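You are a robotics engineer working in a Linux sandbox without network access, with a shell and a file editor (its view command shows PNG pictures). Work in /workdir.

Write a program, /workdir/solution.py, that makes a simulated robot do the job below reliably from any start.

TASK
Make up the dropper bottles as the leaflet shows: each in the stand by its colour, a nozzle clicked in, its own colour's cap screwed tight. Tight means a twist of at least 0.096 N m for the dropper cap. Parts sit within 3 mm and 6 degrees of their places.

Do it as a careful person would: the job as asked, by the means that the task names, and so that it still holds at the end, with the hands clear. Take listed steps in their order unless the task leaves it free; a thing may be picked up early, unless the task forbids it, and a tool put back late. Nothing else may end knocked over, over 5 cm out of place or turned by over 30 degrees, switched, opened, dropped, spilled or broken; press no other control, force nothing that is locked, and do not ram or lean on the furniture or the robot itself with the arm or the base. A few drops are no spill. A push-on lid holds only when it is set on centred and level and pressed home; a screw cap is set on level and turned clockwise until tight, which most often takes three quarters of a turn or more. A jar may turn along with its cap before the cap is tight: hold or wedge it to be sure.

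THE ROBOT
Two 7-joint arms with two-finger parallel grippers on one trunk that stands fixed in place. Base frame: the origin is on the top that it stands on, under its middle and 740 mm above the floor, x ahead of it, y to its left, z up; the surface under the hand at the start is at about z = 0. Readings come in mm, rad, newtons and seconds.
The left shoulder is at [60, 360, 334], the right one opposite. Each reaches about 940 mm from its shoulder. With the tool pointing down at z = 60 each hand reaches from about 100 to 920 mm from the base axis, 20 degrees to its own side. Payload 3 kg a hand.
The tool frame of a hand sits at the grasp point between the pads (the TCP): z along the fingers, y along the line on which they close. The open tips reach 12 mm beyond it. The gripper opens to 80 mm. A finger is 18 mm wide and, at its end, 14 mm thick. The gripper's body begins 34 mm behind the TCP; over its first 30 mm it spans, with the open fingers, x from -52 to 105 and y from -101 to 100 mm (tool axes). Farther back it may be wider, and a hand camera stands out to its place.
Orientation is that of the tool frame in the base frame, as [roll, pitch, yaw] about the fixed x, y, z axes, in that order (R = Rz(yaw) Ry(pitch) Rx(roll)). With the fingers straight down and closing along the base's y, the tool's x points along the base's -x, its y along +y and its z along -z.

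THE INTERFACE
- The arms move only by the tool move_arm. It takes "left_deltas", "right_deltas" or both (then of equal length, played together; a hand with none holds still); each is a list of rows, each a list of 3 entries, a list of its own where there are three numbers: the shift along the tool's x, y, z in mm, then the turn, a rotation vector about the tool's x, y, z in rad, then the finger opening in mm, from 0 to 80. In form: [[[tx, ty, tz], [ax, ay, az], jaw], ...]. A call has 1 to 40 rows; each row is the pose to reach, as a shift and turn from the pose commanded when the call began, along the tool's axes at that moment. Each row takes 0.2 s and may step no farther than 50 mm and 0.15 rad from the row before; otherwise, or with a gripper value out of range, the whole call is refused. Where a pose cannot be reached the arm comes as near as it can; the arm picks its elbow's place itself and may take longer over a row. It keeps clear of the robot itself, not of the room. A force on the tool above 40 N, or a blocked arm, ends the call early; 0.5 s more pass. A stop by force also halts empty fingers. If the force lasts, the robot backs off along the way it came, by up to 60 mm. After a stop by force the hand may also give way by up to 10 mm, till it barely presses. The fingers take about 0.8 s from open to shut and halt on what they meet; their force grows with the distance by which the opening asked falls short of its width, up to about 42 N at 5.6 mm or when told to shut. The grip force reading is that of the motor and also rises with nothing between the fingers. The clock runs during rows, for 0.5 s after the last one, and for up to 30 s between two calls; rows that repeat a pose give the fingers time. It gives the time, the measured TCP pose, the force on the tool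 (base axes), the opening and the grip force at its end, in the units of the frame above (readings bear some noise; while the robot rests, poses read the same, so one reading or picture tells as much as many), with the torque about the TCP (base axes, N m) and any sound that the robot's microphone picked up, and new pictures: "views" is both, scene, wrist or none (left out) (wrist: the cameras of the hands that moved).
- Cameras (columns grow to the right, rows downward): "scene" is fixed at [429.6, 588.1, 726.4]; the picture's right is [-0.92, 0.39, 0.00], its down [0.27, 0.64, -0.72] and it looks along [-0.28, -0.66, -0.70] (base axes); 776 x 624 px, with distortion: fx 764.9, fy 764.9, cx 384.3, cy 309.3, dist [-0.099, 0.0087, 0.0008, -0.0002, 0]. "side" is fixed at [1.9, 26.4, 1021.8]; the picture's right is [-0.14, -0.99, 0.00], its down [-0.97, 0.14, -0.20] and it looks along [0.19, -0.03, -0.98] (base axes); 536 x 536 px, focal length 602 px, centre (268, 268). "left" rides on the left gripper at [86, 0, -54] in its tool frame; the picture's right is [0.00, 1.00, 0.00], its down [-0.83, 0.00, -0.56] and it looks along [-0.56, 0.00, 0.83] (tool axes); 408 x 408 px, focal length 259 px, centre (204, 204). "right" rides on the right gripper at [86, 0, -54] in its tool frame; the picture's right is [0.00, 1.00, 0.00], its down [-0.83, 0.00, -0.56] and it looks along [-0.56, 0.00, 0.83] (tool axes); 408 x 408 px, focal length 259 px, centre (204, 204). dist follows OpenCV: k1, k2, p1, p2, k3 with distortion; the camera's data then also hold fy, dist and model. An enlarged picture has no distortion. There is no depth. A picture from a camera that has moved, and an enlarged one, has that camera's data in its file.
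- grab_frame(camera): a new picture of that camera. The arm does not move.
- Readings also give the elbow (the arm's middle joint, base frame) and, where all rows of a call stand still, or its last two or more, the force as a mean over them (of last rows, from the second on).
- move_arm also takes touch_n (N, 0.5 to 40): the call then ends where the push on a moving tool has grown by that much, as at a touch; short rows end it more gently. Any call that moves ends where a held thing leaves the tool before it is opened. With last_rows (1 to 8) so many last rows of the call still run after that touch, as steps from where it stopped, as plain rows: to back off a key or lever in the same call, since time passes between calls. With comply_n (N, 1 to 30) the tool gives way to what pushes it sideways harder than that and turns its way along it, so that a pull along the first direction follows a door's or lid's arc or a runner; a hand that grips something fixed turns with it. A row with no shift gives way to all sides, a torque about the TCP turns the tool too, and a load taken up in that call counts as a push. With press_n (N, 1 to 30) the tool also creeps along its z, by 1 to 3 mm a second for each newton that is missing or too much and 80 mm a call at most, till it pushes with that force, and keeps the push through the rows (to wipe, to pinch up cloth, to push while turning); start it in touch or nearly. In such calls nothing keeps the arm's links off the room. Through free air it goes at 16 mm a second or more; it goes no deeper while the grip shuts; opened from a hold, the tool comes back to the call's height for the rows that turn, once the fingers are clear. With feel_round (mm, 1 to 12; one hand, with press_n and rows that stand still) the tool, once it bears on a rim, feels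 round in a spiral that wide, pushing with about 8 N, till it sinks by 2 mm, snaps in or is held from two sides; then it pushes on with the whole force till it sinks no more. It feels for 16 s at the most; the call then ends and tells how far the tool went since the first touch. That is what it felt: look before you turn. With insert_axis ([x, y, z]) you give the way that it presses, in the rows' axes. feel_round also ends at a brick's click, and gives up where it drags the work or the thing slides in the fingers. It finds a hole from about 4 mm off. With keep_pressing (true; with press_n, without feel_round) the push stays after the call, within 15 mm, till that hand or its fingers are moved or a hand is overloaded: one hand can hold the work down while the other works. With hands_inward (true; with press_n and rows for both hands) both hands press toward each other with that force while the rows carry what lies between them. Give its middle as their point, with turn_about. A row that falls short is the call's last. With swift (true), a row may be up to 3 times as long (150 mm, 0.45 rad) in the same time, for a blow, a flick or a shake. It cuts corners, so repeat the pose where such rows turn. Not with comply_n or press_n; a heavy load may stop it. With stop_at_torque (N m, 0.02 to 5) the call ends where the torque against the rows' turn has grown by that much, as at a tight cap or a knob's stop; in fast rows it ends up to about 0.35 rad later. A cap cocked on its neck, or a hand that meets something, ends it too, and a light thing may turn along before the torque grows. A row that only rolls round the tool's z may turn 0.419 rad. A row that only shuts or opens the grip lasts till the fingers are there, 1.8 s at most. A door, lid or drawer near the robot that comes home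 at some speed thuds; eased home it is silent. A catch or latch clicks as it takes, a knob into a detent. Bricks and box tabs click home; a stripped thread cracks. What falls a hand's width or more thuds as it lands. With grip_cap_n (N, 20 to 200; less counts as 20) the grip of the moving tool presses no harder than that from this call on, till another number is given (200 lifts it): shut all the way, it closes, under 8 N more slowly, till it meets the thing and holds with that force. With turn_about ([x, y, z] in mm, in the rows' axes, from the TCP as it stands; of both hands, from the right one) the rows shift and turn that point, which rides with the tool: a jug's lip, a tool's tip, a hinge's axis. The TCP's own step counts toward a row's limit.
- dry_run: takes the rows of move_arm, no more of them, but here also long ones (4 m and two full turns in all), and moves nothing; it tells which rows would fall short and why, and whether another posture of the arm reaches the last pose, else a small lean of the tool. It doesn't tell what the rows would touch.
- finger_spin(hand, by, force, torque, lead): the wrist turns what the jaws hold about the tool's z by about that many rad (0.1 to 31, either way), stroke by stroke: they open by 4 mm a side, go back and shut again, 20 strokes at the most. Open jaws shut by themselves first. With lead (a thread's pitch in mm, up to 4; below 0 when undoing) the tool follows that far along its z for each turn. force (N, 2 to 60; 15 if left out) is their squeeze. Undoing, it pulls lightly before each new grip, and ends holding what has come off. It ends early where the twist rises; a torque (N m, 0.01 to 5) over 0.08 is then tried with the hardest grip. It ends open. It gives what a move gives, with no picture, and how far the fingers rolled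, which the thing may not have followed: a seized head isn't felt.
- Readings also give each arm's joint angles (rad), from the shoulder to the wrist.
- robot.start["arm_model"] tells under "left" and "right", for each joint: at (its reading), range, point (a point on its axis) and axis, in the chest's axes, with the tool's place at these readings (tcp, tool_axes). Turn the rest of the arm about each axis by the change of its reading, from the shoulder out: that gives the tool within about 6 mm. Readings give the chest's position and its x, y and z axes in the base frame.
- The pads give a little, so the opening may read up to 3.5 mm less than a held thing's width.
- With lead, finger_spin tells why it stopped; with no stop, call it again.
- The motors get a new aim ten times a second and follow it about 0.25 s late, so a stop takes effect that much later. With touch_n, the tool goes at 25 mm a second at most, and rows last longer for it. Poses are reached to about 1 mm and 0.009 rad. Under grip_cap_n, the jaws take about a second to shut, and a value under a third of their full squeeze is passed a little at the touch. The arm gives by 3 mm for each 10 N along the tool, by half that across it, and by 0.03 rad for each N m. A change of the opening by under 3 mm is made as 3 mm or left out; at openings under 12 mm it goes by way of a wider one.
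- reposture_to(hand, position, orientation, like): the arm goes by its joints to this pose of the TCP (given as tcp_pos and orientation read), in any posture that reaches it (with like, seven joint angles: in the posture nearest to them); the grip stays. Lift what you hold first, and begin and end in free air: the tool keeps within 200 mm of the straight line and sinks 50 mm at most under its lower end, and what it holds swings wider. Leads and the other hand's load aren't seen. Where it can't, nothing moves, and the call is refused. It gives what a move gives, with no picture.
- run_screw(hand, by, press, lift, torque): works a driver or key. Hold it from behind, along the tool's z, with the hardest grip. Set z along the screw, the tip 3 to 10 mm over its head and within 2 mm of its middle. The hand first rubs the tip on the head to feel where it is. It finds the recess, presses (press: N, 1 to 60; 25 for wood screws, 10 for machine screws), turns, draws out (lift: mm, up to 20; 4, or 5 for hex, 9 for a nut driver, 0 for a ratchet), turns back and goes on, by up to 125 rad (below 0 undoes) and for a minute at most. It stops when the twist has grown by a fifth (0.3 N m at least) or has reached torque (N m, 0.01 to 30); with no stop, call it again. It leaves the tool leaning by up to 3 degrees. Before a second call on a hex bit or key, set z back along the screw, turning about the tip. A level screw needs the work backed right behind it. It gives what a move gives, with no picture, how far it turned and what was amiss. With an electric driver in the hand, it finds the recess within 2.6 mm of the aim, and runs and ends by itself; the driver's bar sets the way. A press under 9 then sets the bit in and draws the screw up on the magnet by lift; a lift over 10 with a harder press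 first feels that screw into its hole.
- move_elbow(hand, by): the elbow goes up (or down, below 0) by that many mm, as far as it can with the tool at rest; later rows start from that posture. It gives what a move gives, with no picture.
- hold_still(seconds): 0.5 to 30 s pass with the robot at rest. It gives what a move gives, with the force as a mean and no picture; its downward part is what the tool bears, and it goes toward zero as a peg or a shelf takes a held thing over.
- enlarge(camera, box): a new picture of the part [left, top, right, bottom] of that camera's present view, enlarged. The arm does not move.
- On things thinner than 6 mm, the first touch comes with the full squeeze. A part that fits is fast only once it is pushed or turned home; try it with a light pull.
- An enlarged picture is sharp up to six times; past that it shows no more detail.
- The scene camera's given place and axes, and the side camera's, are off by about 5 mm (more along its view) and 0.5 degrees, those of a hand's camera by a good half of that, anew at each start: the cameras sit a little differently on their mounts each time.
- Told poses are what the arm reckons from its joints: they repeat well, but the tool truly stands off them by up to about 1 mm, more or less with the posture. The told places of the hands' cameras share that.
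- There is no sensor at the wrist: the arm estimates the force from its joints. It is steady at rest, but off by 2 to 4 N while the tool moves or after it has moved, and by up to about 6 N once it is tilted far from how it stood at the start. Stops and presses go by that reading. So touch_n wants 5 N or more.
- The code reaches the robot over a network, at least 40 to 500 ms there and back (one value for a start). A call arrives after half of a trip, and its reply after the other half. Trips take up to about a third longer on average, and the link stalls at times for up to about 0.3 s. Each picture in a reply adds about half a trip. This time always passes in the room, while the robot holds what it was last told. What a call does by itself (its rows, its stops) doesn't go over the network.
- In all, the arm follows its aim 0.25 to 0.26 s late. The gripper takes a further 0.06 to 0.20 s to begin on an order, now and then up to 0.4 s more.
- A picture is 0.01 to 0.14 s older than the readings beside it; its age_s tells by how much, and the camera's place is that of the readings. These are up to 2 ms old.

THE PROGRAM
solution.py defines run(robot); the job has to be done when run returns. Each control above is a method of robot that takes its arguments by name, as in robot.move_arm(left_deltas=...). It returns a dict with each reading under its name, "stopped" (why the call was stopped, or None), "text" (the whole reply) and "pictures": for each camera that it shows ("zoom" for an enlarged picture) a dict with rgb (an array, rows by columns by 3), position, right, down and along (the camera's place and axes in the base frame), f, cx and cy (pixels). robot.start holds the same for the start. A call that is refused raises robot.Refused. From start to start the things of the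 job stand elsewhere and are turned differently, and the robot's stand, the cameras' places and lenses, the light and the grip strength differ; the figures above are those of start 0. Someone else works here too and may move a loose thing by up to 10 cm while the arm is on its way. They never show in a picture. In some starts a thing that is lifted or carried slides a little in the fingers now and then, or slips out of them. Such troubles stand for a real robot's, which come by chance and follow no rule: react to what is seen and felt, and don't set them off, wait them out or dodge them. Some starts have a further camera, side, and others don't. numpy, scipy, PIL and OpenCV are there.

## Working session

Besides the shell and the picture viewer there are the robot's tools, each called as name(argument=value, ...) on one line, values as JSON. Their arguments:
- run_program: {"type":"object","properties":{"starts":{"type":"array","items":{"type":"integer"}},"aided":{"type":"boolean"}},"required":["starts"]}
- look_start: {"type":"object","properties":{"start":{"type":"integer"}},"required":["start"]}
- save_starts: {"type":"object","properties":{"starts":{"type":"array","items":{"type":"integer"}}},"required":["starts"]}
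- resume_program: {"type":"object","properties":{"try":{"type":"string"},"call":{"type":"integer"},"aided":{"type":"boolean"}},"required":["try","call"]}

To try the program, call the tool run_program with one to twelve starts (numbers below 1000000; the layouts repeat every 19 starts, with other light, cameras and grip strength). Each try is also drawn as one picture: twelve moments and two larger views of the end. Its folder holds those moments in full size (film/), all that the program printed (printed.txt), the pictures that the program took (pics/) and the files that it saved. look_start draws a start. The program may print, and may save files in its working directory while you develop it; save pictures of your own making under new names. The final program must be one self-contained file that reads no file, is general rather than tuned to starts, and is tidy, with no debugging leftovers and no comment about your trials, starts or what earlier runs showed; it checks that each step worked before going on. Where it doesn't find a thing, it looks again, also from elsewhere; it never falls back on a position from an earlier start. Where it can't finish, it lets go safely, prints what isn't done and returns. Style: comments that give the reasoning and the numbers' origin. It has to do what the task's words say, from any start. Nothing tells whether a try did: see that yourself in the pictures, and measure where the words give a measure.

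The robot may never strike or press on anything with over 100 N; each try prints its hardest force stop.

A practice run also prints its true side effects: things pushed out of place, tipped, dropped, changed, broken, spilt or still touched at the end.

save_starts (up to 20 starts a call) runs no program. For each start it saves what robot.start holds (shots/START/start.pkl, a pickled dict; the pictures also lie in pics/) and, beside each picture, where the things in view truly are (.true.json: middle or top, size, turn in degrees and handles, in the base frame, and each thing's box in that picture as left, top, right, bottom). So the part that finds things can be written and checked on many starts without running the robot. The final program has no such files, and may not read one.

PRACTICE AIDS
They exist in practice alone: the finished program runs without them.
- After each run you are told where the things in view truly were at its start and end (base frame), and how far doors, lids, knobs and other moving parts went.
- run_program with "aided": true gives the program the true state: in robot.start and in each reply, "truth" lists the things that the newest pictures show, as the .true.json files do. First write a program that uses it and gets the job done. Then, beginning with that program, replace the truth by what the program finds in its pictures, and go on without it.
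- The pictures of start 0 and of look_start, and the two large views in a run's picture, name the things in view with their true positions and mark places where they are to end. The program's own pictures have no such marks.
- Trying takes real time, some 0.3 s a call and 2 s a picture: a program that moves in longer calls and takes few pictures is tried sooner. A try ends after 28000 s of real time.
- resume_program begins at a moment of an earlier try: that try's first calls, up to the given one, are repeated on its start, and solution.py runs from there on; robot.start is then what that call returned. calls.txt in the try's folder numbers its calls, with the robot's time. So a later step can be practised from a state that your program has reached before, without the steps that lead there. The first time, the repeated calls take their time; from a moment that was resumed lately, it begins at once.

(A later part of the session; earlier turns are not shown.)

View /tmp/m.png

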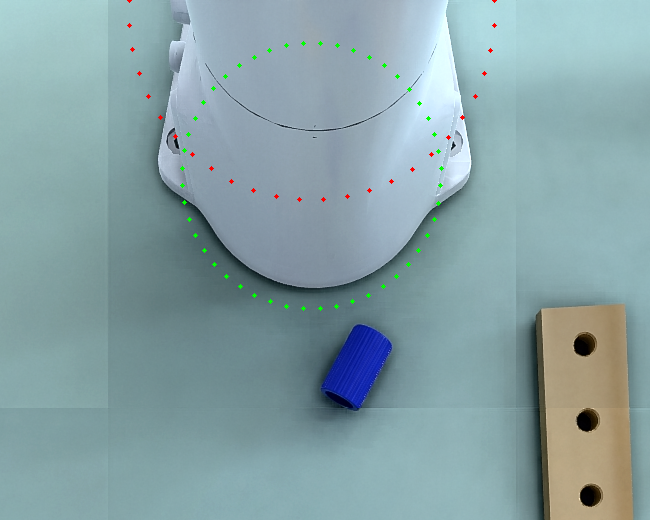

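```bash
cd /workdir && wc -l src/p*.py && cat src/p0_head.py src/p4_arm.py
```

```text
    29 src/p0_head.py
    98 src/p1_geom.py
   111 src/p2_shapes.py
   312 src/p3_vision.py
   327 src/p4_arm.py
   315 src/p5_find.py
   281 src/p6_plan.py
   679 src/p7_job.py
  2152 total
"""Make up three dropper bottles: bottles into the stand, nozzles clicked in, caps screwed tight.

Lengths are in mm, angles in rad, forces in N. A pose is a 4 x 4 matrix in the base frame.
"""
import contextlib
import copy
import itertools
from collections import Counter, namedtuple

import cv2
import numpy as np
from scipy.optimize import least_squares
from scipy.spatial.transform import Rotation


class Trouble(Exception):
    """A step did not work; the caller may look again and retry."""


class Changed(Trouble):
    """The plan will not do, but nothing on the table has been disturbed."""


class Stopped(Trouble):
    """An arm has met something."""


def first(entry):
    return entry[0]
# ---------------------------------------------------------------- the arms

TIP = 12.                 # the fingertips reach this far beyond the TCP
FINGER_HALF = 9.          # half a finger's width
PALM = -34.               # where the gripper's body begins


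def finger_points(openings):
    """For each opening, the fingers' surface in the tool frame: 14 mm thick at the tip, about 26 mm at the root."""
    finger = np.vstack([corners(np.linspace(-FINGER_HALF, FINGER_HALF, 4),
                                np.linspace(0, np.interp(z, (PALM, -6, TIP), (26, 15.5, 14)), 3), [z])
                        for z in (TIP, 7, 1, -6, -14, -24)])
    finger = finger + np.reshape(openings, (-1, 1, 1)) / 2 * Y
    return np.concatenate([finger, finger * (1, -1, 1)], 1)


# The rest of the hand, by its least and greatest corners in the tool frame; together they have the told spans.
HAND_BOXES = np.array([((-32, -101, -100), (32, 101, PALM)),    # body
                       ((-52, -45, -72), (-32, 45, -39)),       # the block on its back
                       ((50, -22, -88), (106, 22, -44))])       # camera
HAND_POINTS = np.vstack([corners(*[np.linspace(low[k], high[k], int((high[k] - low[k]) / 16) + 2) for k in (0, 1)],
                                 (low[2], high[2])) for low, high in HAND_BOXES])
WRIST_BALLS = np.array([(0, 0, -135, 60), (0, 0, -175, 62), (0, 0, -225, 60)], float)    # x, y, z, radius
FOREARM_BALLS = ((0., 85), (0.25, 80), (0.5, 70), (0.75, 70), (1., 85))    # share of the way to the elbow, radius
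BASES = [post(shift(60, y), 80, 0, 330) for y in (-360, 360)]              # the columns under the shoulders


class Chain:
    """An arm's kinematics, for many postures at once."""

    def __init__(self, model, chest):
        self.zero = np.array(model['at'])
        self.low, self.high = np.array(model['range']).T
        self.points = carry(chest, model['point'])
        self.axes = np.array([unit(chest[:3, :3] @ axis) for axis in model['axis']])
        self.tool = chest @ aimed(model['tcp'], model['tool_axes'][2], model['tool_axes'][0])
        self.sense = np.sign(self.axes[6] @ self.tool[:3, 2])       # the two arms' last joints turn opposite ways

    def roll_left(self, joints):
        """How far the last joint lets the tool roll back, and on (clockwise, seen along the fingers)."""
        return (joints[..., 6] - self.low[6], self.high[6] - joints[..., 6])[::int(self.sense)]

    def forward(self, joints):
        """Tool poses, and a point and the direction of each joint's axis."""
        place = np.tile(np.eye(4), (len(joints), 1, 1))
        points, axes = [], []
        for point, axis, angles in zip(self.points, self.axes, (joints - self.zero).T):
            points.append(place[:, :3, :3] @ point + place[:, :3, 3])
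            axes.append(place[:, :3, :3] @ axis)
            cross = np.cross(np.eye(3), axis)
            place[:, :3, :3] @= (np.eye(3) + np.sin(angles)[:, None, None] * cross
                                 + (1 - np.cos(angles))[:, None, None] * (cross @ cross))
            place[:, :3, 3] = points[-1] - place[:, :3, :3] @ point
        return place @ self.tool, np.stack(points, 1), np.stack(axes, 1)

    def solve(self, goals, seeds=None):
        """Postures for the goals by damped least squares, and which of them truly get there.

        Without seeds the search starts elbow up and facing the goal, and the last joint is wrapped into its range.
        """
        goals = np.asarray(goals)
        if seeds is None:
            wrist = goals[:, :2, 3] - 200 * goals[:, :2, 2] - self.points[0, :2]
            joints = np.tile([0, 0, 0, 2.2, 0, 1., 0], (len(goals), 1))
            joints[:, 0] = np.arctan2(wrist[:, 1], wrist[:, 0]) * np.sign(self.axes[0, 2])
        else:
            joints = np.broadcast_to(seeds, (len(goals), 7)).copy()
        low, high = self.low + 0.06, self.high - 0.06
        middle = (low + high) / 2
        for count in range(36 if seeds is None else 16):
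            tools, points, axes = self.forward(joints)
            errors = np.c_[(goals[:, :3, 3] - tools[:, :3, 3]) / 300,
                           rotation_of(goals[:, :3, :3] @ tools[:, :3, :3].transpose(0, 2, 1))]
            slopes = np.concatenate([np.cross(axes, tools[:, None, :3, 3] - points) / 300, axes], 2)
            loose = seeds is None and count < 12
            # The spare freedom keeps the elbow up and the joints off their stops.
            drift = 0.3 * (np.clip(joints, low + 0.3, high - 0.3) - joints)
            drift[:, 2] -= 0.15 * joints[:, 2]
            drift[:, 6] *= not loose
            wanted = errors - np.einsum('nji,nj->ni', slopes, drift)
            gram = slopes.transpose(0, 2, 1) @ slopes + 1e-4 * np.eye(6)
            step = drift + (slopes @ np.linalg.solve(gram, wanted[..., None]))[..., 0]
            joints = joints + step / np.maximum(np.abs(step).max(1, keepdims=True) / 0.5, 1)
            if loose:
                joints[:, 6] = (joints[:, 6] - middle[6] + np.pi) % (2 * np.pi) + middle[6] - np.pi
            joints[:, :7 - loose] = np.clip(joints, low, high)[:, :7 - loose]
        return joints, np.linalg.norm(errors, axis=1) < 0.006

    def balls(self, joints):
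        """Centres and radii of the balls that wrap wrist and forearm."""
        tools, points, _ = self.forward(joints)
        wrist = WRIST_BALLS[:, :3] @ tools[:, :3, :3].transpose(0, 2, 1) + tools[:, None, :3, 3]
        shares, radii = np.array(FOREARM_BALLS).T
        forearm = points[:, 5, None] + shares[:, None] * (points[:, 3] - points[:, 5])[:, None]
        return np.concatenate([wrist, forearm], 1), np.r_[WRIST_BALLS[:, 3], radii]


def clearance(points, blocks, radii=0., enough=40.):
    """For each set of points, the least distance to the blocks (enough at most)."""
    room = np.full(len(points), enough)
    middles = (points.min(1) + points.max(1)) / 2
    extents = np.linalg.norm(points.max(1) - middles, axis=1) + np.max(radii)
    for block in blocks:
        near = block.distance(middles) < extents + room
        if near.any():
            room[near] = np.minimum(room[near], (block.distance(points[near]) - radii).min(1))
    return room


def placed(tools, points):
    tools = np.asarray(tools)
    return points @ tools[:, :3, :3].transpose(0, 2, 1) + tools[:, None, :3, 3]


def finger_blocks(tool, opening):
    """Each finger as its end, and its thicker root."""
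    return [Block(tool @ shift(0, side * (opening / 2 + half), z), (FINGER_HALF, half, length))
            for side in (-1, 1) for half, z, length in ((7.5, 3, 9), (13, -20, 14))]


def hand_blocks(tool, opening):
    return finger_blocks(tool, opening) + [Block(tool @ shift(*(low + high) / 2), (high - low) / 2)
                                           for low, high in HAND_BOXES] + [post(tool, 50, -270, -100)]


def pointing_down(x, y, z, tilt):
    """A tool pose with the fingers closing along y and tilted toward the robot, so that the camera looks down."""
    return shift(x, y, z) @ turn(Y * (np.pi + tilt))


class Arm:
    """One arm with its gripper and camera. Both arms share the dict of the latest readings."""

    def __init__(self, robot, name, readings):
        self.robot, self.name, self.readings = robot, name, readings
        self.side = 1 if name == 'left' else -1
        axes = readings['chest axes']
        self.chain = Chain(readings['arm_model'][name], aimed(readings['chest position'], axes[2], axes[0]))
        self.base = BASES[self.side > 0]
        self.home = self.chain.solve([pointing_down(320, self.side * 400, 610, 0.3)])[0][0]     # the other passes under
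        self.mount, self.table = MOUNT, None    # the camera's seat, and the table's colour in its pictures
        self.jaw = 80.                          # the opening asked
        self.load = None                        # the part that it holds, and the tool's pose in that part's frame
        self.exit = None                        # while it is among things: the pose to which it can go straight back
        self.trail = []                         # the legs that it has gone since it left home
        self.still = False
        self.sounds = ''

    @property
    def tool(self):
        place = shift(*self.readings[self.name + '_tcp_pos'])
        place[:3, :3] = Rotation.from_euler('xyz', self.readings[self.name + '_orientation']).as_matrix()
        return place

    @property
    def joints(self):
        return np.array(self.readings[self.name + '_joint angles'])

    @property
    def opening(self):
        return self.readings[self.name + '_grip_width']

    @property
    def force(self):
        return np.array(self.readings[self.name + '_contact_force'])

    @property
    def held(self):
        part, hold = self.load
        return part.at(self.tool @ inverse(hold))

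    def blocks(self, joints):
        """The whole arm in that posture, for the other arm to miss."""
        tools, points, axes = self.chain.forward(joints[None])
        shoulder, elbow, wrist = points[0, [1, 3, 5]]
        links = [post(aimed(start, end - start), 70, -60, np.linalg.norm(end - start) + 60)
                 for start, end in ((shoulder, elbow), (elbow, wrist))]
        links.append(post(aimed(shoulder, axes[0, 1]), 62, -130, 130))
        return [self.base] + links + hand_blocks(tools[0], self.opening)

    def call(self, control, **arguments):
        width = self.opening
        try:
            reply = getattr(self.robot, control)(**arguments)
        except self.robot.Refused as refusal:
            raise Changed(f'the {self.name} arm refuses: {refusal}') from None
        self.readings.update(reply)
        self.still = control == 'hold_still'
        self.sounds += ''.join(line for line in reply['text'].split('\n') if line.startswith('heard'))
        if self.load and (self.opening < 3 or 'left the tool' in (reply['stopped'] or '')):
            # A part falls faster than the fingers close. They catch it again only if it has landed, so it is let go.
            part, self.load = self.load[0], None
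            self.grip(width + 10)
            self.exit = self.tool @ shift(z=-50)
            raise Trouble(f'the {part} slipped out of the {self.name} hand')
        return reply

    def rest(self):
        if not self.still:
            self.call('hold_still', seconds=0.5)

    def step(self, steps, **options):
        """One row for each step from the pose last commanded, which under a force is not the pose reached."""
        rows = [[step[:3, 3].tolist(), rotation_of(step).tolist(), float(self.jaw)] for step in steps]
        return self.call('move_arm', **{self.name + '_deltas': rows}, **options)

    def play(self, poses, **options):
        return self.step(inverse(self.tool) @ np.asarray(poses), **options)

    def line(self, goal, stride):
        """Poses from here to the goal, stride mm a row and turns in proportion (a row may be 50 mm, 0.15 rad)."""
        distance, angle = apart(self.tool, goal)
        count = int(max(distance / stride, angle / min(0.13, stride / 150))) + 1
        return [between(self.tool, goal, (k + 1) / count) for k in range(count)]

    def follow(self, poses, **options):
        """Go through the poses. Trouble if the arm is stopped or falls short."""
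        for start in range(0, len(poses), 20):
            reply = self.play(poses[start:start + 20], **options)
            if reply['stopped']:
                raise Stopped(f'the {self.name} arm was stopped: {reply["stopped"]}')
        distance, angle = apart(self.tool, poses[-1])
        if distance > 12 or angle > 0.08:
            raise Changed(f'the {self.name} arm fell short by {distance:.0f} mm and {angle:.2f} rad')

    def move(self, goal, stride=30., **options):
        self.follow(self.line(goal, stride), **options)

    def settle(self, goal, **options):
        """Go to the goal and take out what the joints' friction leaves, by halves since they move in jerks."""
        self.move(goal, 20, **options)
        for _ in range(4):
            self.rest()
            distance, angle = apart(self.tool, goal)
            if distance < 0.55 and angle < 0.008:
                return
            self.move(between(self.tool, goal, 0.5 if distance < 2 else 1))
        distance, angle = apart(self.tool, goal)
        if distance > 1.5 or angle > 0.03:
            raise Trouble(f'the {self.name} arm cannot get to its place')

    def roll(self, angle):
        """Roll about the tool's z, for which a row may turn 0.419 rad."""
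        count = int(abs(angle) / 0.35) + 1
        if self.step([turn(Z * angle * (k + 1) / count) for k in range(count)])['stopped']:
            raise Stopped(f'the {self.name} hand was stopped as it rolled')

    def withdraw(self):
        if self.exit is not None:
            goal, self.exit = self.exit, None
            self.move(goal, 15)

    def grip(self, opening, force=200):
        self.jaw = opening
        self.step([shift()], grip_cap_n=force)
        self.rest()

    def repose(self, joints):
        """Go by the joints to the last of these postures; in halves, if the robot will not do it in one.

        Near the other arm it may refuse even a short way. Then rows do it, in which it moves its elbow aside.
        """
        tools = self.chain.forward(joints)[0]
        try:
            reply = self.call('reposture_to', hand=self.name, like=joints[-1].tolist(),
                              position=tools[-1, :3, 3].tolist(),
                              orientation=Rotation.from_matrix(tools[-1, :3, :3]).as_euler('xyz').tolist())
        except Changed:
            if len(joints) < 12:
                self.follow(self.line(tools[0], 30) + list(tools[1:]))
            else:
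                for half in np.array_split(joints, 2):
                    self.repose(half)
            return
        if reply['stopped']:
            raise Stopped(f'the {self.name} arm was stopped: {reply["stopped"]}')

    def fingers(self):
        """The two fingers as convex pieces in the base frame, a little enlarged."""
        inner = self.opening / 2
        pieces = [np.r_[corners((-9.3, 9.3), (inner - 1, inner + 14.5), (-6, 10.5)),
                        corners((-7, 7), (inner - 1, inner + 14), [11.7])],
                  np.r_[corners((-9.3, 9.3), (inner + 7, inner + 15.5), [-5]),
                        corners((-11, 11), (inner + 1, inner + 27), [PALM])]]
        return [carry(self.tool, piece * (1, side, 1)) for piece in pieces for side in (-1, 1)]

    def picture(self, point=None, radius=None):
        """The whole picture or an enlarged one round that point (68 px of it at least: six times)."""
        self.rest()
        if point is None:
            return self.robot.grab_frame(camera=self.name)['pictures'][self.name]
        whole = self.readings['whole'][self.name]
        local = carry(inverse(self.tool @ self.mount), point)
        size, scale = np.array(whole['rgb'].shape[1::-1]), whole['f'] / max(local[2], 1)
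        half = int(np.clip(radius * scale, 34, size.min() // 2))
        u, v = np.clip(np.round([whole['cx'], whole['cy']] + local[:2] * scale), half, size - half).astype(int).tolist()
        return self.robot.enlarge(camera=self.name, box=[u - half, v - half, u + half, v + half])['pictures']['zoom']

    def look(self, point=None, radius=None):
        picture = self.picture(point, radius)
        return View(picture, self.tool @ self.mount, self.fingers(), self.table)

    def panorama(self):
        """The whole picture three times enlarged, from nine parts that are matched to it in exposure."""
        whole = self.picture()
        height, width = (size // 3 for size in whole['rgb'].shape[:2])
        tiles = []
        for v, u in itertools.product((0, height, 2 * height), (0, width, 2 * width)):
            tile = self.robot.enlarge(camera=self.name, box=[u, v, u + width, v + height])['pictures']['zoom']
            wanted, got = (cv2.resize(image, (12, 12), interpolation=cv2.INTER_AREA) + 1.
                           for image in (whole['rgb'][v:v + height, u:u + width], tile['rgb']))
            gain = np.median(wanted / got, (0, 1))
            tiles.append(dict(tile, rgb=np.clip(tile['rgb'] * gain + 0.5, 0, 255).astype(np.uint8)))
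        rgb = np.vstack([np.hstack([tile['rgb'] for tile in tiles[k:k + 3]]) for k in (0, 3, 6)])
        view = View(dict(tiles[0], rgb=rgb), self.tool @ self.mount, self.fingers(), self.table)
        if self.table is None:      # most of the strip in front of the robot is bare table
            pixels = view.project(corners(np.arange(150, 400, 10), np.arange(-450, 451, 10), [0]))
            view.table = self.table = np.median(sample(view.channels, pixels[view.shows(pixels)]), 0)[1:]
        return view

    def calibrate(self):
        """Find the camera's seat from the fingers, nearly shut and wide open."""
        shots = []
        for opening, spots, radius in ((16, [0], 26), (80, [-47, 47], 15)):
            self.grip(opening)
            shots += [(self.picture(carry(self.tool, (8, y, 2)), radius), self.opening) for y in spots]
        self.mount = calibrate(shots)
```

```bash
cd /workdir && cat src/p6_plan.py
```

```text
# ---------------------------------------------------------------- planning

STANDOFF = 90.      # a straight approach along the fingers begins this far back
SKIM = 1.           # the fingertips stay this far over what a part lies on
LIFT = 40.          # enough to clear the stand, the holder and whatever lies beside the part
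# A part is put in by a grasp from the top along its axis: the TCP's height in the part's frame, and the width there.
# The fingertips end 0.8 mm over the nozzle's flange, and 16 mm over the stand for a bottle. A cap's top edge is kept
# well within the pads, 1.5 mm behind the TCP: near their upper end, 8 mm behind it, the edge can catch on a pad.
TOP_GRASP = {'nozzle': (FLANGE_HEIGHT + TIP + 0.8, 2 * NOZZLE_RADIUS), 'cap': (CAP_HALF - 1.5, 2 * CAP_RADIUS),
             'bottle': (50., 2 * BOTTLE_HALF)}
# A lying nozzle or cap is taken by its lower end, 1 mm under its origin, to leave the top to the other hand:
# how deep the fingers reach beside its axis, the width there, and the slants that keep the hands apart.
END_GRASP = {'nozzle': (6, 2 * PLUG_RADIUS, (0, -0.27)), 'cap': (12, 2 * CAP_RADIUS, (0, -0.25, -0.45))}
# How far over its seat a part hovers, so that it does not hide the seat, and where it is about to go in.
HOVER = {'bottle': 70., 'nozzle': 35., 'cap': 60.}
ENTRY = {'bottle': 27., 'nozzle': 13., 'cap': 17.}

# use: 'fit' if the part can be put in with this grasp, 'give' if it can be handed over, 'move' if only set down again.
# hold: the tool's pose in the part's frame. Costs have no unit; at 5 or so a thing is only just possible.
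Grasp = namedtuple('Grasp', 'use hold width opening cost')
Way = namedtuple('Way', 'cost arm grasp joints')
DIRECT, ANY = ('fit', 'give'), ('fit', 'give', 'move')


def top_hold(kind, roll=0., pitch=0.):
    return shift(z=TOP_GRASP[kind][0]) @ turn(Z * roll) @ turn(Y * (np.pi + pitch))


def rolls(kind):
    return np.linspace(0, 2 * np.pi, 4 if kind == 'bottle' else 24, endpoint=False)


def pinch(part, height, skew, lean, aside=0.):
    """A hold over that point of a part's axis, with the fingers across the axis but for the skew, and leaning.

    The TCP stays 4 mm short of the axis, and farther if the fingertips would come too near what the part lies on.
    """
    tool = shift(*carry(part.place, (0, 0, height))) @ turn(Z * (part.azimuth + skew))
    tool = tool @ shift(aside) @ turn(Y * (np.pi + lean))
    tips = tool[2, 3] + TIP * tool[2, 2] - FINGER_HALF * abs(tool[2, 0])
    level = max(part.lowest, 0) + (part.lowest > 3)         # a top other than the table's is less well known
    return inverse(part.place) @ tool @ shift(z=min((tips - level - SKIM) / abs(tool[2, 2]), -4))


def direct_grasps(part):
    """The grasps of a resting part that lead on to its seat: use, hold, width and cost."""
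    kind, rise = part.kind, np.arcsin(np.clip(part.axis[2], -1, 1))
    if kind == 'bottle':
        # Nothing is pressed or turned, so the hand may slant as far as it clears the table beside an upright bottle:
        # 0.75 rad with the camera below, 1.25 with it above. These two take a lying bottle too.
        for roll, pitch in itertools.product(rolls(kind), np.arange(-3, 6) * 0.25):
            hold = top_hold(kind, roll, pitch)
            yield 'fit', hold, 2 * BOTTLE_HALF, 2 * abs(pitch) + 2 * angle_between((part.place @ hold)[:3, 2], -Z)
        # The neck of an upright bottle can be taken from any side, with the fingers just over the shoulder.
        for roll, pitch in itertools.product(np.arange(18) * np.pi / 9, (0, 0.5, 0.8, 1.1, 1.3) if rise > 1.4 else ()):
            yield 'fit', shift(z=26 + 2 * (pitch > 0)) @ top_hold(kind, roll, pitch), 2 * NECK_RADIUS, 4 + 2 * pitch
    elif rise > 1.1:
        for roll in rolls(kind):
            yield 'fit', top_hold(kind, roll), TOP_GRASP[kind][1], 0
    elif rise < -1.1 and kind == 'cap':
        for roll in rolls(kind):
            yield 'give', turn(Y * np.pi) @ top_hold(kind, roll), 2 * CAP_RADIUS, 0
    elif not part.leans:
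        depth, width, slants = END_GRASP[kind]
        for slant in slants:
            height = -1 - FINGER_HALF / np.cos(slant) - depth * abs(np.tan(slant))
            yield 'give', pinch(part, height, 0, slant - rise), width, 6 * abs(slant)


def moving_grasps(part):
    """To get a part out of a tight spot, it may be pinched across or lengthwise, or within 0.27 rad of that.

    A nozzle, and whatever stands upright, may be pinched from any side.
    """
    if part.kind == 'bottle' and part.axis[2] > 0.9:
        return
    points = np.vstack([np.linspace(piece[:-48], piece[48:], 12).reshape(-1, 3)[::2] for piece in part.shape.pieces])
    skews = [skew for skew in np.arange(48) * np.pi / 24
             if part.kind == 'nozzle' or abs(part.axis[2]) > 0.9 or abs(np.sin(2 * skew)) < 0.52]
    leans = [sign * lean for lean in (0.1, 0.2, 0.3, 0.45, 0.6, 0.8) for sign in (-1, 1)] + [0]
    height = FLANGE_HEIGHT if part.kind == 'nozzle' else part.shape.middle[2]
    wall = 2 * (BOTTLE_HALF - PAINT_HALF) * (part.kind == 'bottle')
    for skew, lean, aside in itertools.product(skews, leans, (-5, 0, 5)):
        hold = pinch(part, height, skew, lean, aside)
        x, y, _ = carry(inverse(hold), points).T
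        y = y[np.abs(x) < FINGER_HALF + 1.5]
        if len(y) and np.ptp(y) < 60:
            cost = 3 * abs(np.sin(skew)) + abs(np.sin(2 * skew)) + 2 * abs(lean) + abs(aside) / 8
            yield 'move', hold @ shift(y=y.min() + np.ptp(y) / 2), np.ptp(y) + wall, cost


def grasps(part, uses):
    """All grasps for these uses, whether or not there is room: with 6 mm of play a side, or with 3 if need be."""
    found = itertools.chain(direct_grasps(part), moving_grasps(part) if 'move' in uses else ())
    return [Grasp(use, hold, width, width + play, cost + extra)
            for use, hold, width, cost in found if use in uses for play, extra in ((12, 0), (6, 1.5))]


def as_set_down(part, grasp):
    """A part that is held by its top is set down upright, any other as it rested."""
    return part.set_upright() if grasp.use == 'fit' else part


def hand_room(tools, openings, blocks):
    """Room round the fingers, which may skim the table, and round the rest of the hand.

    The robot's own guard halts a hand 6 to 30 mm from an arm's base, so the room there counts half.
    """
    fingers, hand = placed(tools, finger_points(openings)), placed(tools, HAND_POINTS)
    return (np.where(fingers[..., 2].min(1) > SKIM / 2, clearance(fingers, blocks + BASES), -1),
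            np.min([clearance(hand, blocks), clearance(hand, BASES) / 2, hand[..., 2].min(1)], 0))


def arm_room(arm, joints, blocks):
    balls, radii = arm.chain.balls(joints)
    return np.minimum(clearance(balls, blocks, radii), (balls[..., 2] - radii).min(1))


def postures(arm, paths, openings, blocks):
    """For short paths of tool poses (path, pose): the joints at the last pose and a cost, infinite if it can't be done.

    The fingers need 1.5 mm, since they go where things were measured closely; hand and arm need 4 mm.
    """
    paths = np.asarray(paths)
    openings = np.broadcast_to(openings, len(paths))
    joints, costs, strain = np.zeros((len(paths), 7)), np.zeros(len(paths)), np.zeros(len(paths))
    for tools in paths.swapaxes(0, 1):
        alive = np.isfinite(costs)
        if alive.any():
            fingers, hand = hand_room(tools[alive], openings[alive], blocks)
            tight = 6 * (1 - np.minimum(fingers, 6) / 6) + 4 * (1 - np.minimum(hand, 16) / 16)
            costs[alive] = np.where((fingers > 1.5) & (hand > 4), np.maximum(costs[alive], tight), np.inf)
    for step, tools in enumerate(paths.swapaxes(0, 1)):
        alive = np.isfinite(costs)
        if alive.any():
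            joints[alive], reached = arm.chain.solve(tools[alive], joints[alive] if step else None)
            spare = np.minimum(joints - arm.chain.low, arm.chain.high - joints).min(1)[alive]
            strain[alive] = np.maximum(strain[alive], 5 * (1 - spare / 0.35))
            costs[alive] += np.where(reached & (spare > 0.08) & (arm_room(arm, joints[alive], blocks) > 4), 0, np.inf)
    return joints, costs + strain


def approach_path(tool):
    return [tool, shift(z=LIFT) @ tool, tool @ shift(z=-20), tool @ shift(z=-50), tool @ shift(z=-STANDOFF)]


def ways_to_take(arm, part, options, blocks):
    """Those of the grasps that the arm has room for, each with its posture at the standoff."""
    if not options:
        return []
    joints, costs = postures(arm, [approach_path(part.place @ grasp.hold) for grasp in options],
                             [grasp.opening for grasp in options], blocks)
    return [Way(cost + grasp.cost + 0.2 * np.abs(posture - arm.home).max(), arm, grasp, posture)
            for grasp, posture, cost in zip(options, joints, costs) if np.isfinite(cost)]


def way_to_seat(arm, kind, hold, seat, blocks):
    """The best turn of a part about its seat's axis: the cost, the turn and the posture in which it hovers."""
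    turns = np.array([turn(Z * roll) for roll in rolls(kind)])
    paths = [[tool, tool @ shift(z=-60), shift(z=ENTRY[kind]) @ tool, shift(z=HOVER[kind]) @ tool]
             for tool in seat @ turns @ hold]
    joints, costs = postures(arm, paths, TOP_GRASP[kind][1] + 14, blocks)
    # A cap is to be turned a long way clockwise. Otherwise the less the last joint moves the better.
    costs += 0.1 * (arm.chain.roll_left(joints)[0] if kind == 'cap' else np.abs(joints[:, 6] - arm.joints[6]))
    return min(zip(costs, turns, joints), key=first)


def free_roll(arm, blocks):
    """How far the open hand can roll back and forth about its z, within the last joint's range and clear of things."""
    spans = []
    for sign, spare in zip((-1, 1), arm.chain.roll_left(arm.joints)):
        angles = np.arange(0, max(spare - 0.3, 0.01), 0.1)
        fingers, hand = hand_room([arm.tool @ turn(Z * sign * angle) for angle in angles], [44] * len(angles), blocks)
        spans.append(angles[max(np.cumprod((fingers > 1.5) & (hand > 6)).sum() - 1, 0)])
    return spans


def meeting(giver, taker, near, blocks):
    """Where to hand the giver's load over: both postures and the taker's hold.

    The hands lean toward each other by the same angle. Low is best, since a part that slips then does not roll far.
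    """
    part, hold = giver.load
    behind = -hold[:3, 2]
    rise = np.pi / 2 - angle_between(behind, Z) / 2
    end_on = behind[2] < -0.9
    side = np.arctan2(*hold[1::-1, 0] if end_on else behind[1::-1])     # this side of the part is turned up
    # Crossed fingers straighten a nozzle both ways; thicker parts leave room only for parallel ones.
    crossings = (np.pi / 2, -np.pi / 2) if part.kind == 'nozzle' or end_on else (0,)
    places = np.array([aimed(spot, heading(taker.side * np.pi / 2 + skew, rise), Z) @ turn(-Z * side)
                       for spot in corners((270, 330, 390), np.arange(-280, 281, 70), (110, 160, 230, 320))
                       for skew in (-0.5, 0, 0.5)])
    tools = places @ hold
    giving, costs = postures(giver, np.stack([tools @ shift(z=-60), tools], 1), giver.opening + 10,
                             blocks + [taker.base])
    costs += places[:, 2, 3] / 25 + sum(np.linalg.norm(places[:, :2, 3] - spot[:2], axis=1) for spot in near) / 150
    best = np.argsort(costs)[:80]
    options = []
    for grasp in (top_hold(part.kind, side + crossing) for crossing in crossings):
        tools = places[best] @ grasp
        taking, more = postures(taker, np.stack([tools, tools @ shift(z=-STANDOFF)], 1), TOP_GRASP[part.kind][1] + 12,
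                                blocks + [giver.base])
        more += tools[:, 0, 0] < -0.5       # a camera that faces the robot has no pale leaflet behind the part
        options += zip(costs[best] + more, giving[best], taking, itertools.repeat(grasp))
    cost, *found = min(options, key=first)
    if not np.isfinite(cost):
        raise Trouble(f'there is no room to hand the {part} over')
    return found


def ways_to_put(arm, part, hold, opening, blocks):
    """Free places for a part as it now rests, roomy and near ones first: its pose there, and the posture over it."""
    spots = corners(np.arange(220, 461, 40), np.arange(-360, 361, 40), [10])
    low, high = (clearance(spots[:, None] + (0, 0, z), blocks, enough=150.) for z in (0, 60))
    costs = np.maximum(70 - low, 0) / 8 + (150 - high) / 20 + np.linalg.norm(spots - part.middle, axis=1) / 150
    costs += (190 - clearance(spots[:, None], BASES, enough=190.)) / 10     # nearer, the robot's guard may halt the arm
    level = shift(-part.middle[0], -part.middle[1], -part.lowest) @ part.place
    level = shift(z=max(SKIM - placed([level @ hold], finger_points(opening))[..., 2].min(), 0)) @ level
    for spot in spots[low > 45][np.argsort(costs[low > 45])][:20]:
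        places = [shift(*spot[:2]) @ turn(Z * angle) @ level for angle in np.arange(8) * np.pi / 4]
        paths = [np.roll(approach_path(place @ hold), -2, 0) for place in places]      # ends over the place
        joints, strain = postures(arm, paths, opening, blocks)
        yield from ((places[k], joints[k]) for k in np.argsort(strain) if strain[k] < 4)


def leg(arm, start, end, upright):
    """Postures and tool poses on the way by the joints, in steps that fit a row. upright: an axis to keep vertical."""
    count = int((np.abs(end - start) / ([0.055] * 4 + [0.13] * 3)).sum()) + 2
    joints = np.linspace(start, end, count)
    tools = arm.chain.forward(joints)[0]
    if upright is not None:
        for tool in tools:
            tool[:3, :3] = turn(np.cross(tool[:3, :3] @ upright, Z))[:3, :3] @ tool[:3, :3]
    return joints, tools


def route(arm, goal, blocks):
    """The lowest way to a posture that keeps 25 mm of room, or near its ends as much as those have.

    Gives its legs, and whether the load is to be kept upright on them.
    """
    ends = np.array([arm.joints, goal])
    tools = arm.chain.forward(ends)[0]
    load, upright = np.zeros((1, 3)), None
    if arm.load:
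        part, hold = arm.load
        load = carry(inverse(hold), np.vstack(part.shape.pieces)[::5])
        if part.kind == 'bottle' and min((tool @ inverse(hold))[2, 2] for tool in tools) > 0.95:
            upright = inverse(hold)[:3, 2]      # an open bottle is carried level
    options = []
    bends = [*itertools.product((0, 0.25, 0.5), (False, True)), (None, False)]
    for back, (arch, cut), height in itertools.product((0, STANDOFF), bends, (0, 130, 180, 250, 340)):
        # At either end the hand may first go back along its fingers, and up to that height.
        outer = tools @ shift(z=-back)
        outer[:, 2, 3] = np.maximum(outer[:, 2, 3], height)
        raised, reached = arm.chain.solve(outer, ends)
        used = reached & (outer[:, 2, 3] > tools[:, 2, 3] + 10)
        if height and not used.any():
            continue
        # Between them the way swings wide, unless it is cut short. It may arch, with the shoulder leaning back,
        # or lead by the home posture.
        middle = np.where(used[:, None], raised, ends).mean(0)
        if cut:
            chord = arm.chain.forward(middle[None])[0]
            chord[0, :2, 3] = outer[:, :2, 3].mean(0)
            middle = arm.chain.solve(chord, middle)[0][0]
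        vias = [arm.home] if arch is None else [middle - arch * np.eye(7)[1]] if arch or cut else []
        stops = [ends[0], *raised[:1][used[:1]], *vias, *raised[1:][used[1:]], goal]
        legs = [leg(arm, start, end, upright) for start, end in zip(stops, stops[1:])]
        joints, poses = (np.concatenate(column) for column in zip(*legs))
        points = placed(poses, np.vstack([finger_points(arm.opening)[0], HAND_POINTS, load]))
        room = np.min([clearance(points, blocks + BASES), points[..., 2].min(1), arm_room(arm, joints, blocks)], 0)
        gone = np.r_[0, np.cumsum(np.linalg.norm(np.diff(points, axis=0), axis=2).max(1))]
        slack = (room - np.minimum(25, np.minimum(room[0] + gone / 8, room[-1] + (gone[-1] - gone) / 8) - 3)).min()
        if slack >= 0:
            return legs, upright is not None
        if room.min() > min(room[0], room[-1], 8) - 1:
            options.append((slack, legs))
    if not options:
        raise Changed(f'there is no free way for the {arm.name} arm')
    return max(options, key=first)[1], upright is not None
```

```bash
cd /workdir && sed -n 1,330p src/p7_job.py
```

```text
# ---------------------------------------------------------------- the job

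GRIP = 20.          # N: the least that can be asked; it holds every part, and does not squash the thin cap
FIRM_GRIP = 32.     # N: lets the pads give a cap well over the twist at which they stop
THREAD_PITCH = 3.
CAP_CLEAR = 36.     # an opening that leaves 5 mm on each side of a cap
TOUCH = 10.         # N: well over the 2 to 4 N by which the force reading drifts
GIVE = 0.3          # mm by which the arm gives for each N along the tool
TWIST = 0.3         # N m: three times what counts as tight, and clear of the torque reading's noise
# Poses for looking over the table (x, y on the arm's own side, z, tilt); the second pair if the first is not enough.
LOOKOUTS = (((350, 360, 400, 0.55), (350, 80, 400, 0.42)), ((400, 240, 400, 0.55), (270, -30, 340, 0.4)))


def has_slid(before, now):
    """A held part is measured to 3 mm along the camera's view and to 0.04 rad; more than that is a slide."""
    distance, angle = apart(before, now)
    return distance > 4.2 or angle > 0.09


class Job:
    def __init__(self, robot):
        readings = dict(robot.start, whole=robot.start['pictures'])
        self.arms = [Arm(robot, name, readings) for name in ('left', 'right')]
        self.table = Table()
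        self.failures = []      # tool poses at which a grasp has failed
        self.pending = set()    # the colours whose next part may be on its seat, but is not known to be home

    # ------------------------------------------------------------ getting about

    def other(self, arm):
        return self.arms[arm is self.arms[0]]

    def idle(self, arm):
        """The other arm's blocks while it waits at home."""
        return self.other(arm).blocks(self.other(arm).home)

    def travel(self, arm, goal):
        if np.abs(goal - arm.joints).max() < 0.05:
            return
        other = self.other(arm)
        blocks = self.table.blocks() + other.blocks(other.joints) + (other.held.blocks() if other.load else [])
        legs, level = route(arm, goal, blocks)
        for joints, tools in legs:
            arm.trail.append(joints)
            try:
                arm.follow(tools) if level else arm.repose(joints)
            except Stopped:     # something unseen is there: go back, and keep away from now on
                self.table.bumps.append(post(arm.tool, 5, -5, 5))
                arm.follow(tools[np.abs(joints - arm.joints).sum(1).argmin()::-1])
                raise

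    def park(self, arm):
        """If no way home is free from here, an empty hand goes back along the way it came until one is."""
        for joints in arm.trail[::-1] + [None]:
            try:
                self.travel(arm, arm.home)
                break
            except Changed:
                if arm.load or joints is None:
                    raise
                arm.repose(joints[np.abs(joints - arm.joints).sum(1).argmin()::-1])
        arm.trail.clear()

    def clear(self):
        """From any state: both hands empty and at home."""
        for arm in self.arms:
            arm.load = arm.load if arm.opening > 3 else None
            arm.withdraw()
        for arm in sorted(self.arms, key=lambda arm: bool(arm.load)):
            if arm.load:
                self.put_down(arm)
            if self.table.leaflet is None and arm.tool[2, 3] < 390:     # nothing is known yet: straight up, over all
                arm.move(shift(-20, 0, 400 - arm.tool[2, 3]) @ arm.tool)
            self.park(arm)

    # ------------------------------------------------------------ looking

    def survey(self):
        views = []
        for lookouts in LOOKOUTS:
            for arm in self.arms:
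                for x, y, z, tilt in lookouts:
                    self.travel(arm, arm.chain.solve([pointing_down(x, arm.side * y, z, tilt)])[0][0])
                    if arm.mount is MOUNT:
                        arm.calibrate()
                    arm.grip(80)
                    views.append(arm.panorama())
                self.park(arm)
            try:
                self.table.read(views)
            except Trouble:
                if lookouts is LOOKOUTS[-1]:
                    raise
                continue
            for colour in sorted(self.pending):
                self.resume(colour)
            if not self.table.missing():
                return
        self.table.search(views)
        self.look_round_stand()

    def look_round_stand(self):
        """The bottles may hide a fallen part from the lookouts, so look down each side of the stand, and on its top.

        At 380 mm the whole hand is higher than the leaflet; 70 mm out, it looks past the bottles to the stand's foot.
        """
        for side in (Y, -Y, X, -X, np.zeros(3)):
            foot = side * (*STAND_HALF, 0)
            foot, eye = carry(self.table.stand.place, [foot, foot + 70 * side + 380 * Z])
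            options = []
            for arm in self.arms:
                paths = [[aimed(eye, foot - eye) @ turn(Z * roll) @ inverse(arm.mount)] for roll in rolls('cap')]
                joints, costs = postures(arm, paths, 80, self.table.blocks() + self.idle(arm))
                options += zip(costs + np.abs(joints - arm.joints).max(1), itertools.repeat(arm), joints)
            cost, arm, joints = min(options, key=first)
            if self.table.missing() and np.isfinite(cost):
                with contextlib.suppress(Changed):      # no way leads there
                    self.park(self.other(arm))
                    self.travel(arm, joints)
                    self.table.search([arm.look(foot, 135)])

    def measure_fixtures(self, arm, part):
        """Where the fingers will pass close by the stand or the holder, the survey is not exact enough."""
        for thing in self.table.fixtures:
            if thing.blocks()[0].distance(part.middle) < 40:
                blocks = blocks_of(self.table.things(thing))
                view = arm.look(part.middle, 70)
                thing.place, _ = fit([view], thing.shape, thing.place, (3, 3, 0, 0, 0, 0.02), 5, blocks)

    def measure_resting(self, part, views, radius=8):
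        """Fit a resting part to the views of an approach. The newest has to show it, since it may have been moved."""
        blocks = blocks_of(self.table.things(part))
        found = refit(views, part, blocks)
        match = score(views[-1:], found, blocks)
        if len(views) == 1:     # from close by, it may turn out to rest in another way
            better, other = identify(views, part.kind, part.colour, part.middle, self.table.things(part), radius)
            if better > match + 0.08:
                match, found = better, other
        if match < MATCH - 0.1:
            raise Trouble(f'the {part} is no longer where it was')
        turned = part.kind == 'cap' and found.axis @ part.axis < 0     # its outline is the same both ways round
        part.place, part.leans = found.place @ turn(Y * np.pi * turned), found.leans
        if part.kind == 'cap':
            part.place = right_way_round(views, part)

    def measure_held(self, holder, views):
        """Fit the holder's load. The pads fix it along their y, but it may have slid or swung between them."""
        part, axes = holder.held, holder.tool[:3, :3]
        blocks = finger_blocks(holder.tool, holder.opening)
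        best = 0, None
        for x, z, swing in [(0, 0, 0), *itertools.product((0, -4, 4), (0, -5, 5), (0, -0.2, 0.2))]:
            start = holder.tool @ shift(x, 0, z) @ turn(Y * swing) @ inverse(holder.load[1])
            place, match = fit(views, part.shape, start, (3, 1, 3, 0.02, 0.1, 0.02), 3, blocks, axes)
            best = max(best, (match, place), key=first)
            if match > 0.7 and not has_slid(part.place, place):
                break
        if best[0] < 0.4:
            raise Trouble(f'the {part} is not to be seen in the {holder.name} hand')
        return best[1]

    def check_hold(self, arm, planned):
        """Measure the arm's hold of its load. A part that has slid is not safe to put in; it is to be taken anew."""
        part, view = arm.load[0], arm.look(arm.held.middle, arm.held.shape.radius + 8)
        place, taken = self.measure_held(arm, [view]), arm.tool @ inverse(planned)
        if has_slid(taken, place):
            arm.load = part, inverse(place) @ arm.tool
            raise Changed(f'the {part} has slid in the {arm.name} hand')
        # One view tells depth poorly. It was taken to 0.3 mm, and if it has crept since, then downward.
        spread = (0.2, 0.5, 2, 0.005, 0.006, 0.005) if planned[2, 2] < -0.9 else (1, 0.5, 1, 0.005, 0.01, 0.005)
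        place, _ = fit([view], part.shape, taken, spread, 3, finger_blocks(arm.tool, arm.opening), arm.tool[:3, :3])
        return inverse(place) @ arm.tool

    def measure_seat(self, arm, kind, colour):
        """Where a part has to go: by the stand for a bottle, else by the bottle's neck or its nozzle."""
        seat, stand = self.table.seat(kind, colour), self.table.stand
        if kind == 'bottle':
            views = [arm.look(stand.middle, 125), arm.look(seat[:3, 3] + (0, 0, STAND_HEIGHT), 50)]
            place, blocks = stand.place, blocks_of(self.table.things(stand) + [arm.held])
            for reach in (7, 3):
                place, match = fit(views, STAND, place, FLAT, reach, blocks)
            if match < 0.4:
                raise Trouble('the stand is no longer where it was')
            stand.place = place
            return self.table.seat(kind, colour)
        below = STEPS[STEPS.index(kind) - 1]
        place = self.look_at_seat(arm, below, colour, self.table.seat(below, colour), 3, 0)
        if place is None:
            raise Trouble(f'the {colour} {below} is no longer in its place')
        return shift(*place[:2, 3] - seat[:2, 3]) @ seat

    def look_at_seat(self, arm, kind, colour, seat, aside, over, cocked=False):
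        """The pose of a part that may be so far beside and over its seat; None if it does not show there.

        A part that has fallen on the neck may sit there cocked by about 0.3 rad; that has to match better.
        """
        shape = NECK if kind == 'bottle' else SHAPES[kind]
        blocks = blocks_of(self.table.things(colour) + ([arm.held] if arm.load else []))
        if kind == 'nozzle':
            blocks.append(post(seat, NECK_RADIUS, -20, 0))
        view = arm.look(carry(seat, shape.middle + Z * over / 2), shape.radius + 8 + over / 2)
        # Rims and steps give edges that lie close behind each other in the picture, so several starts are tried.
        starts = [(shift(*ahead * view.camera[:2, 1], z) @ seat, 0)
                  for z in range(0, over + 1, 4) for ahead in (0, -2, 2)]
        if cocked:
            mouth = shift(*seat[:2, 3], MOUTH)
            starts += [(mouth @ turn(0.27 * heading(angle)) @ shift(z=z) @ inverse(mouth) @ seat, 0.1)
                       for angle in np.arange(8) * np.pi / 4 for z in (5, 10)]
        best = 0, None
        for start, tilt in starts:
            place, match = fit([view], shape, start, (aside, aside, over, tilt, tilt, 0), 3, blocks)
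            best = max(best, (match - tilt - abs(place[2, 3] - seat[2, 3]) / 200, place), key=first)
        # An empty pocket has edges that may pass for a neck, so the shoulder has to show the colour too.
        empty = kind == 'bottle' and tints([view], carry(seat, ring(13, 60)))[COLOURS.index(colour)] < 0.2
        return best[1] if best[0] > 0.38 and not empty else None

    def look_at_cap(self, arm, colour):
        """The pose of the cap between the open fingers; None unless it stands upright and clear of both pads."""
        upright, gap = arm.tool @ inverse(top_hold('cap')), arm.opening / 2 - CAP_RADIUS
        view = arm.look(upright[:3, 3], CAP.radius + 14)
        blocks = blocks_of(self.table.things(colour)) + finger_blocks(arm.tool, arm.opening)
        best = 0, None
        for z, y in itertools.product((0, -4, 4), (0, -gap, gap)):      # it may hang on a pad and tip the bottle
            start = upright @ shift(0, y, z) @ turn(-X * y / 100)
            place, match = fit([view], CAP, start, (3, 3, 3, 0.02, 0.02, 0), 3, blocks)
            best = max(best, (match, place), key=first)
            if best[0] > 0.7 and y == gap:
                break
        match, place = best
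        x, y, _ = carry(inverse(arm.tool) @ place, (0, 0, TOP_GRASP['cap'][0]))
        return place if match > 0.5 and abs(y) < gap - 1.8 and abs(x) < 5 else None

    # ------------------------------------------------------------ choosing what to do

    def ways(self, part, uses, table):
        """The ways in which either arm can take a part, cheapest first. What has failed costs more, twice is out."""
        options, found = sorted(grasps(part, uses), key=lambda grasp: grasp.cost), []
        for start in range(0, len(options), 300):
            if len(found) > 30 and found[30].cost < options[start].cost:
                break
            for arm in self.arms:
                for way in ways_to_take(arm, part, options[start:start + 300], table.blocks(part) + self.idle(arm)):
                    gaps = (apart(part.place @ way.grasp.hold, tool) for tool in self.failures)
                    failed = sum(far < 10 and angle < 0.3 for far, angle in gaps)
                    if failed < 2:
                        found.append(way._replace(cost=way.cost + 3 * failed))
            found.sort(key=first)
        return found

    def seating(self, arm, kind, hold, colour):
        blocks = self.table.filled(kind).blocks(colour) + self.idle(arm)
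        return way_to_seat(arm, kind, hold, self.table.seat(kind, colour), blocks)

    def direct(self, part, table):
        """The best way to put a part in without setting it down between: cost, way and colour; or None."""
        best = np.inf, None, None
        ways = self.ways(part, DIRECT, table)
        for colour in self.table.takers(part):
            for way in ways:
                if way.cost + 1 > best[0]:
                    break
                fitter, hold = ((way.arm, way.grasp.hold) if way.grasp.use == 'fit' else
                                (self.other(way.arm), top_hold(part.kind)))
                best = min(best, (way.cost + self.seating(fitter, part.kind, hold, colour)[0], way, colour), key=first)
        return best if best[0] < np.inf else None

    def advance(self):
        """Do the next thing. Parts in tight spots are moved out first, before more is built up beside them."""
        table = self.table
        kind = STEPS[min(table.stage.values())]
        for part in table.parts:
            if not self.direct(part, table.filled(part.kind)) and (self.relocate(part) or self.unseat(part)):
                return
        due = [part for part in table.parts if part.kind == kind]
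        if not due:
            raise Trouble(f'no loose {kind} is to be seen')
        plans = [(*plan, part) for part in due if (plan := self.direct(part, table))]
        if plans:
            _, way, colour, part = min(plans, key=first)
            self.take(part, way)
            self.put_in(way.arm if way.grasp.use == 'fit' else self.hand_over(way.arm, colour), colour)
            return
        if not any(self.make_room(part) for part in due):
            self.failures.clear()
            raise Trouble(f'there is no way to take the {due[0]}')

    def make_room(self, part):
        """Move a loose part away that hinders the best grasp of this one. False if there is none to move."""
        bare = copy.copy(self.table)
        bare.parts = []
        plan = self.direct(part, bare)
        for way in [plan[1]] if plan else self.ways(part, ANY, bare)[:1]:
            needed = hand_blocks(part.place @ way.grasp.hold, way.grasp.opening)
            for other in self.table.parts:
                if other is not part and not ways_to_take(way.arm, part, [way.grasp], other.blocks()):
                    if self.relocate(other, needed):
                        return True
        return False

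    def unseat(self, part):
        """Take open bottles out of the stand again if they bar the way to a fallen part. False if none do."""
        table, emptied = self.table, copy.copy(self.table)
        colours = [colour for colour in COLOURS if table.stage[colour] == 1]
        for chosen in (chosen for count in range(4) for chosen in itertools.combinations(colours, count)):
            emptied.stage = table.stage | dict.fromkeys(chosen, 0)
            if ways := self.ways(part, ANY, emptied):
                break
        else:
            return False
        for colour in chosen:
            bottle, table.stage[colour] = Thing('bottle', table.seat('bottle', colour), colour), 0
            table.parts.append(bottle)
            self.pending.add(colour)    # if it slips, it may drop back into its pocket
            if not self.relocate(bottle, hand_blocks(part.place @ ways[0].grasp.hold, ways[0].grasp.opening)):
                table.parts.remove(bottle)
                table.stage[colour] = 1
                return False
        return bool(chosen)

    # ------------------------------------------------------------ handling parts

    def take(self, part, way):
        """Go in along the fingers and look three times on the way; grip the part and lift it."""
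        arm, grasp, views = way.arm, way.grasp, []
        goal = part.place @ grasp.hold
        self.failures += [goal] * 2     # struck off again: one when the hand is there, one when the part is lifted
        self.park(self.other(arm))
        self.travel(arm, way.joints)
        arm.grip(grasp.opening)
        arm.exit = arm.tool
        self.measure_fixtures(arm, part)
```

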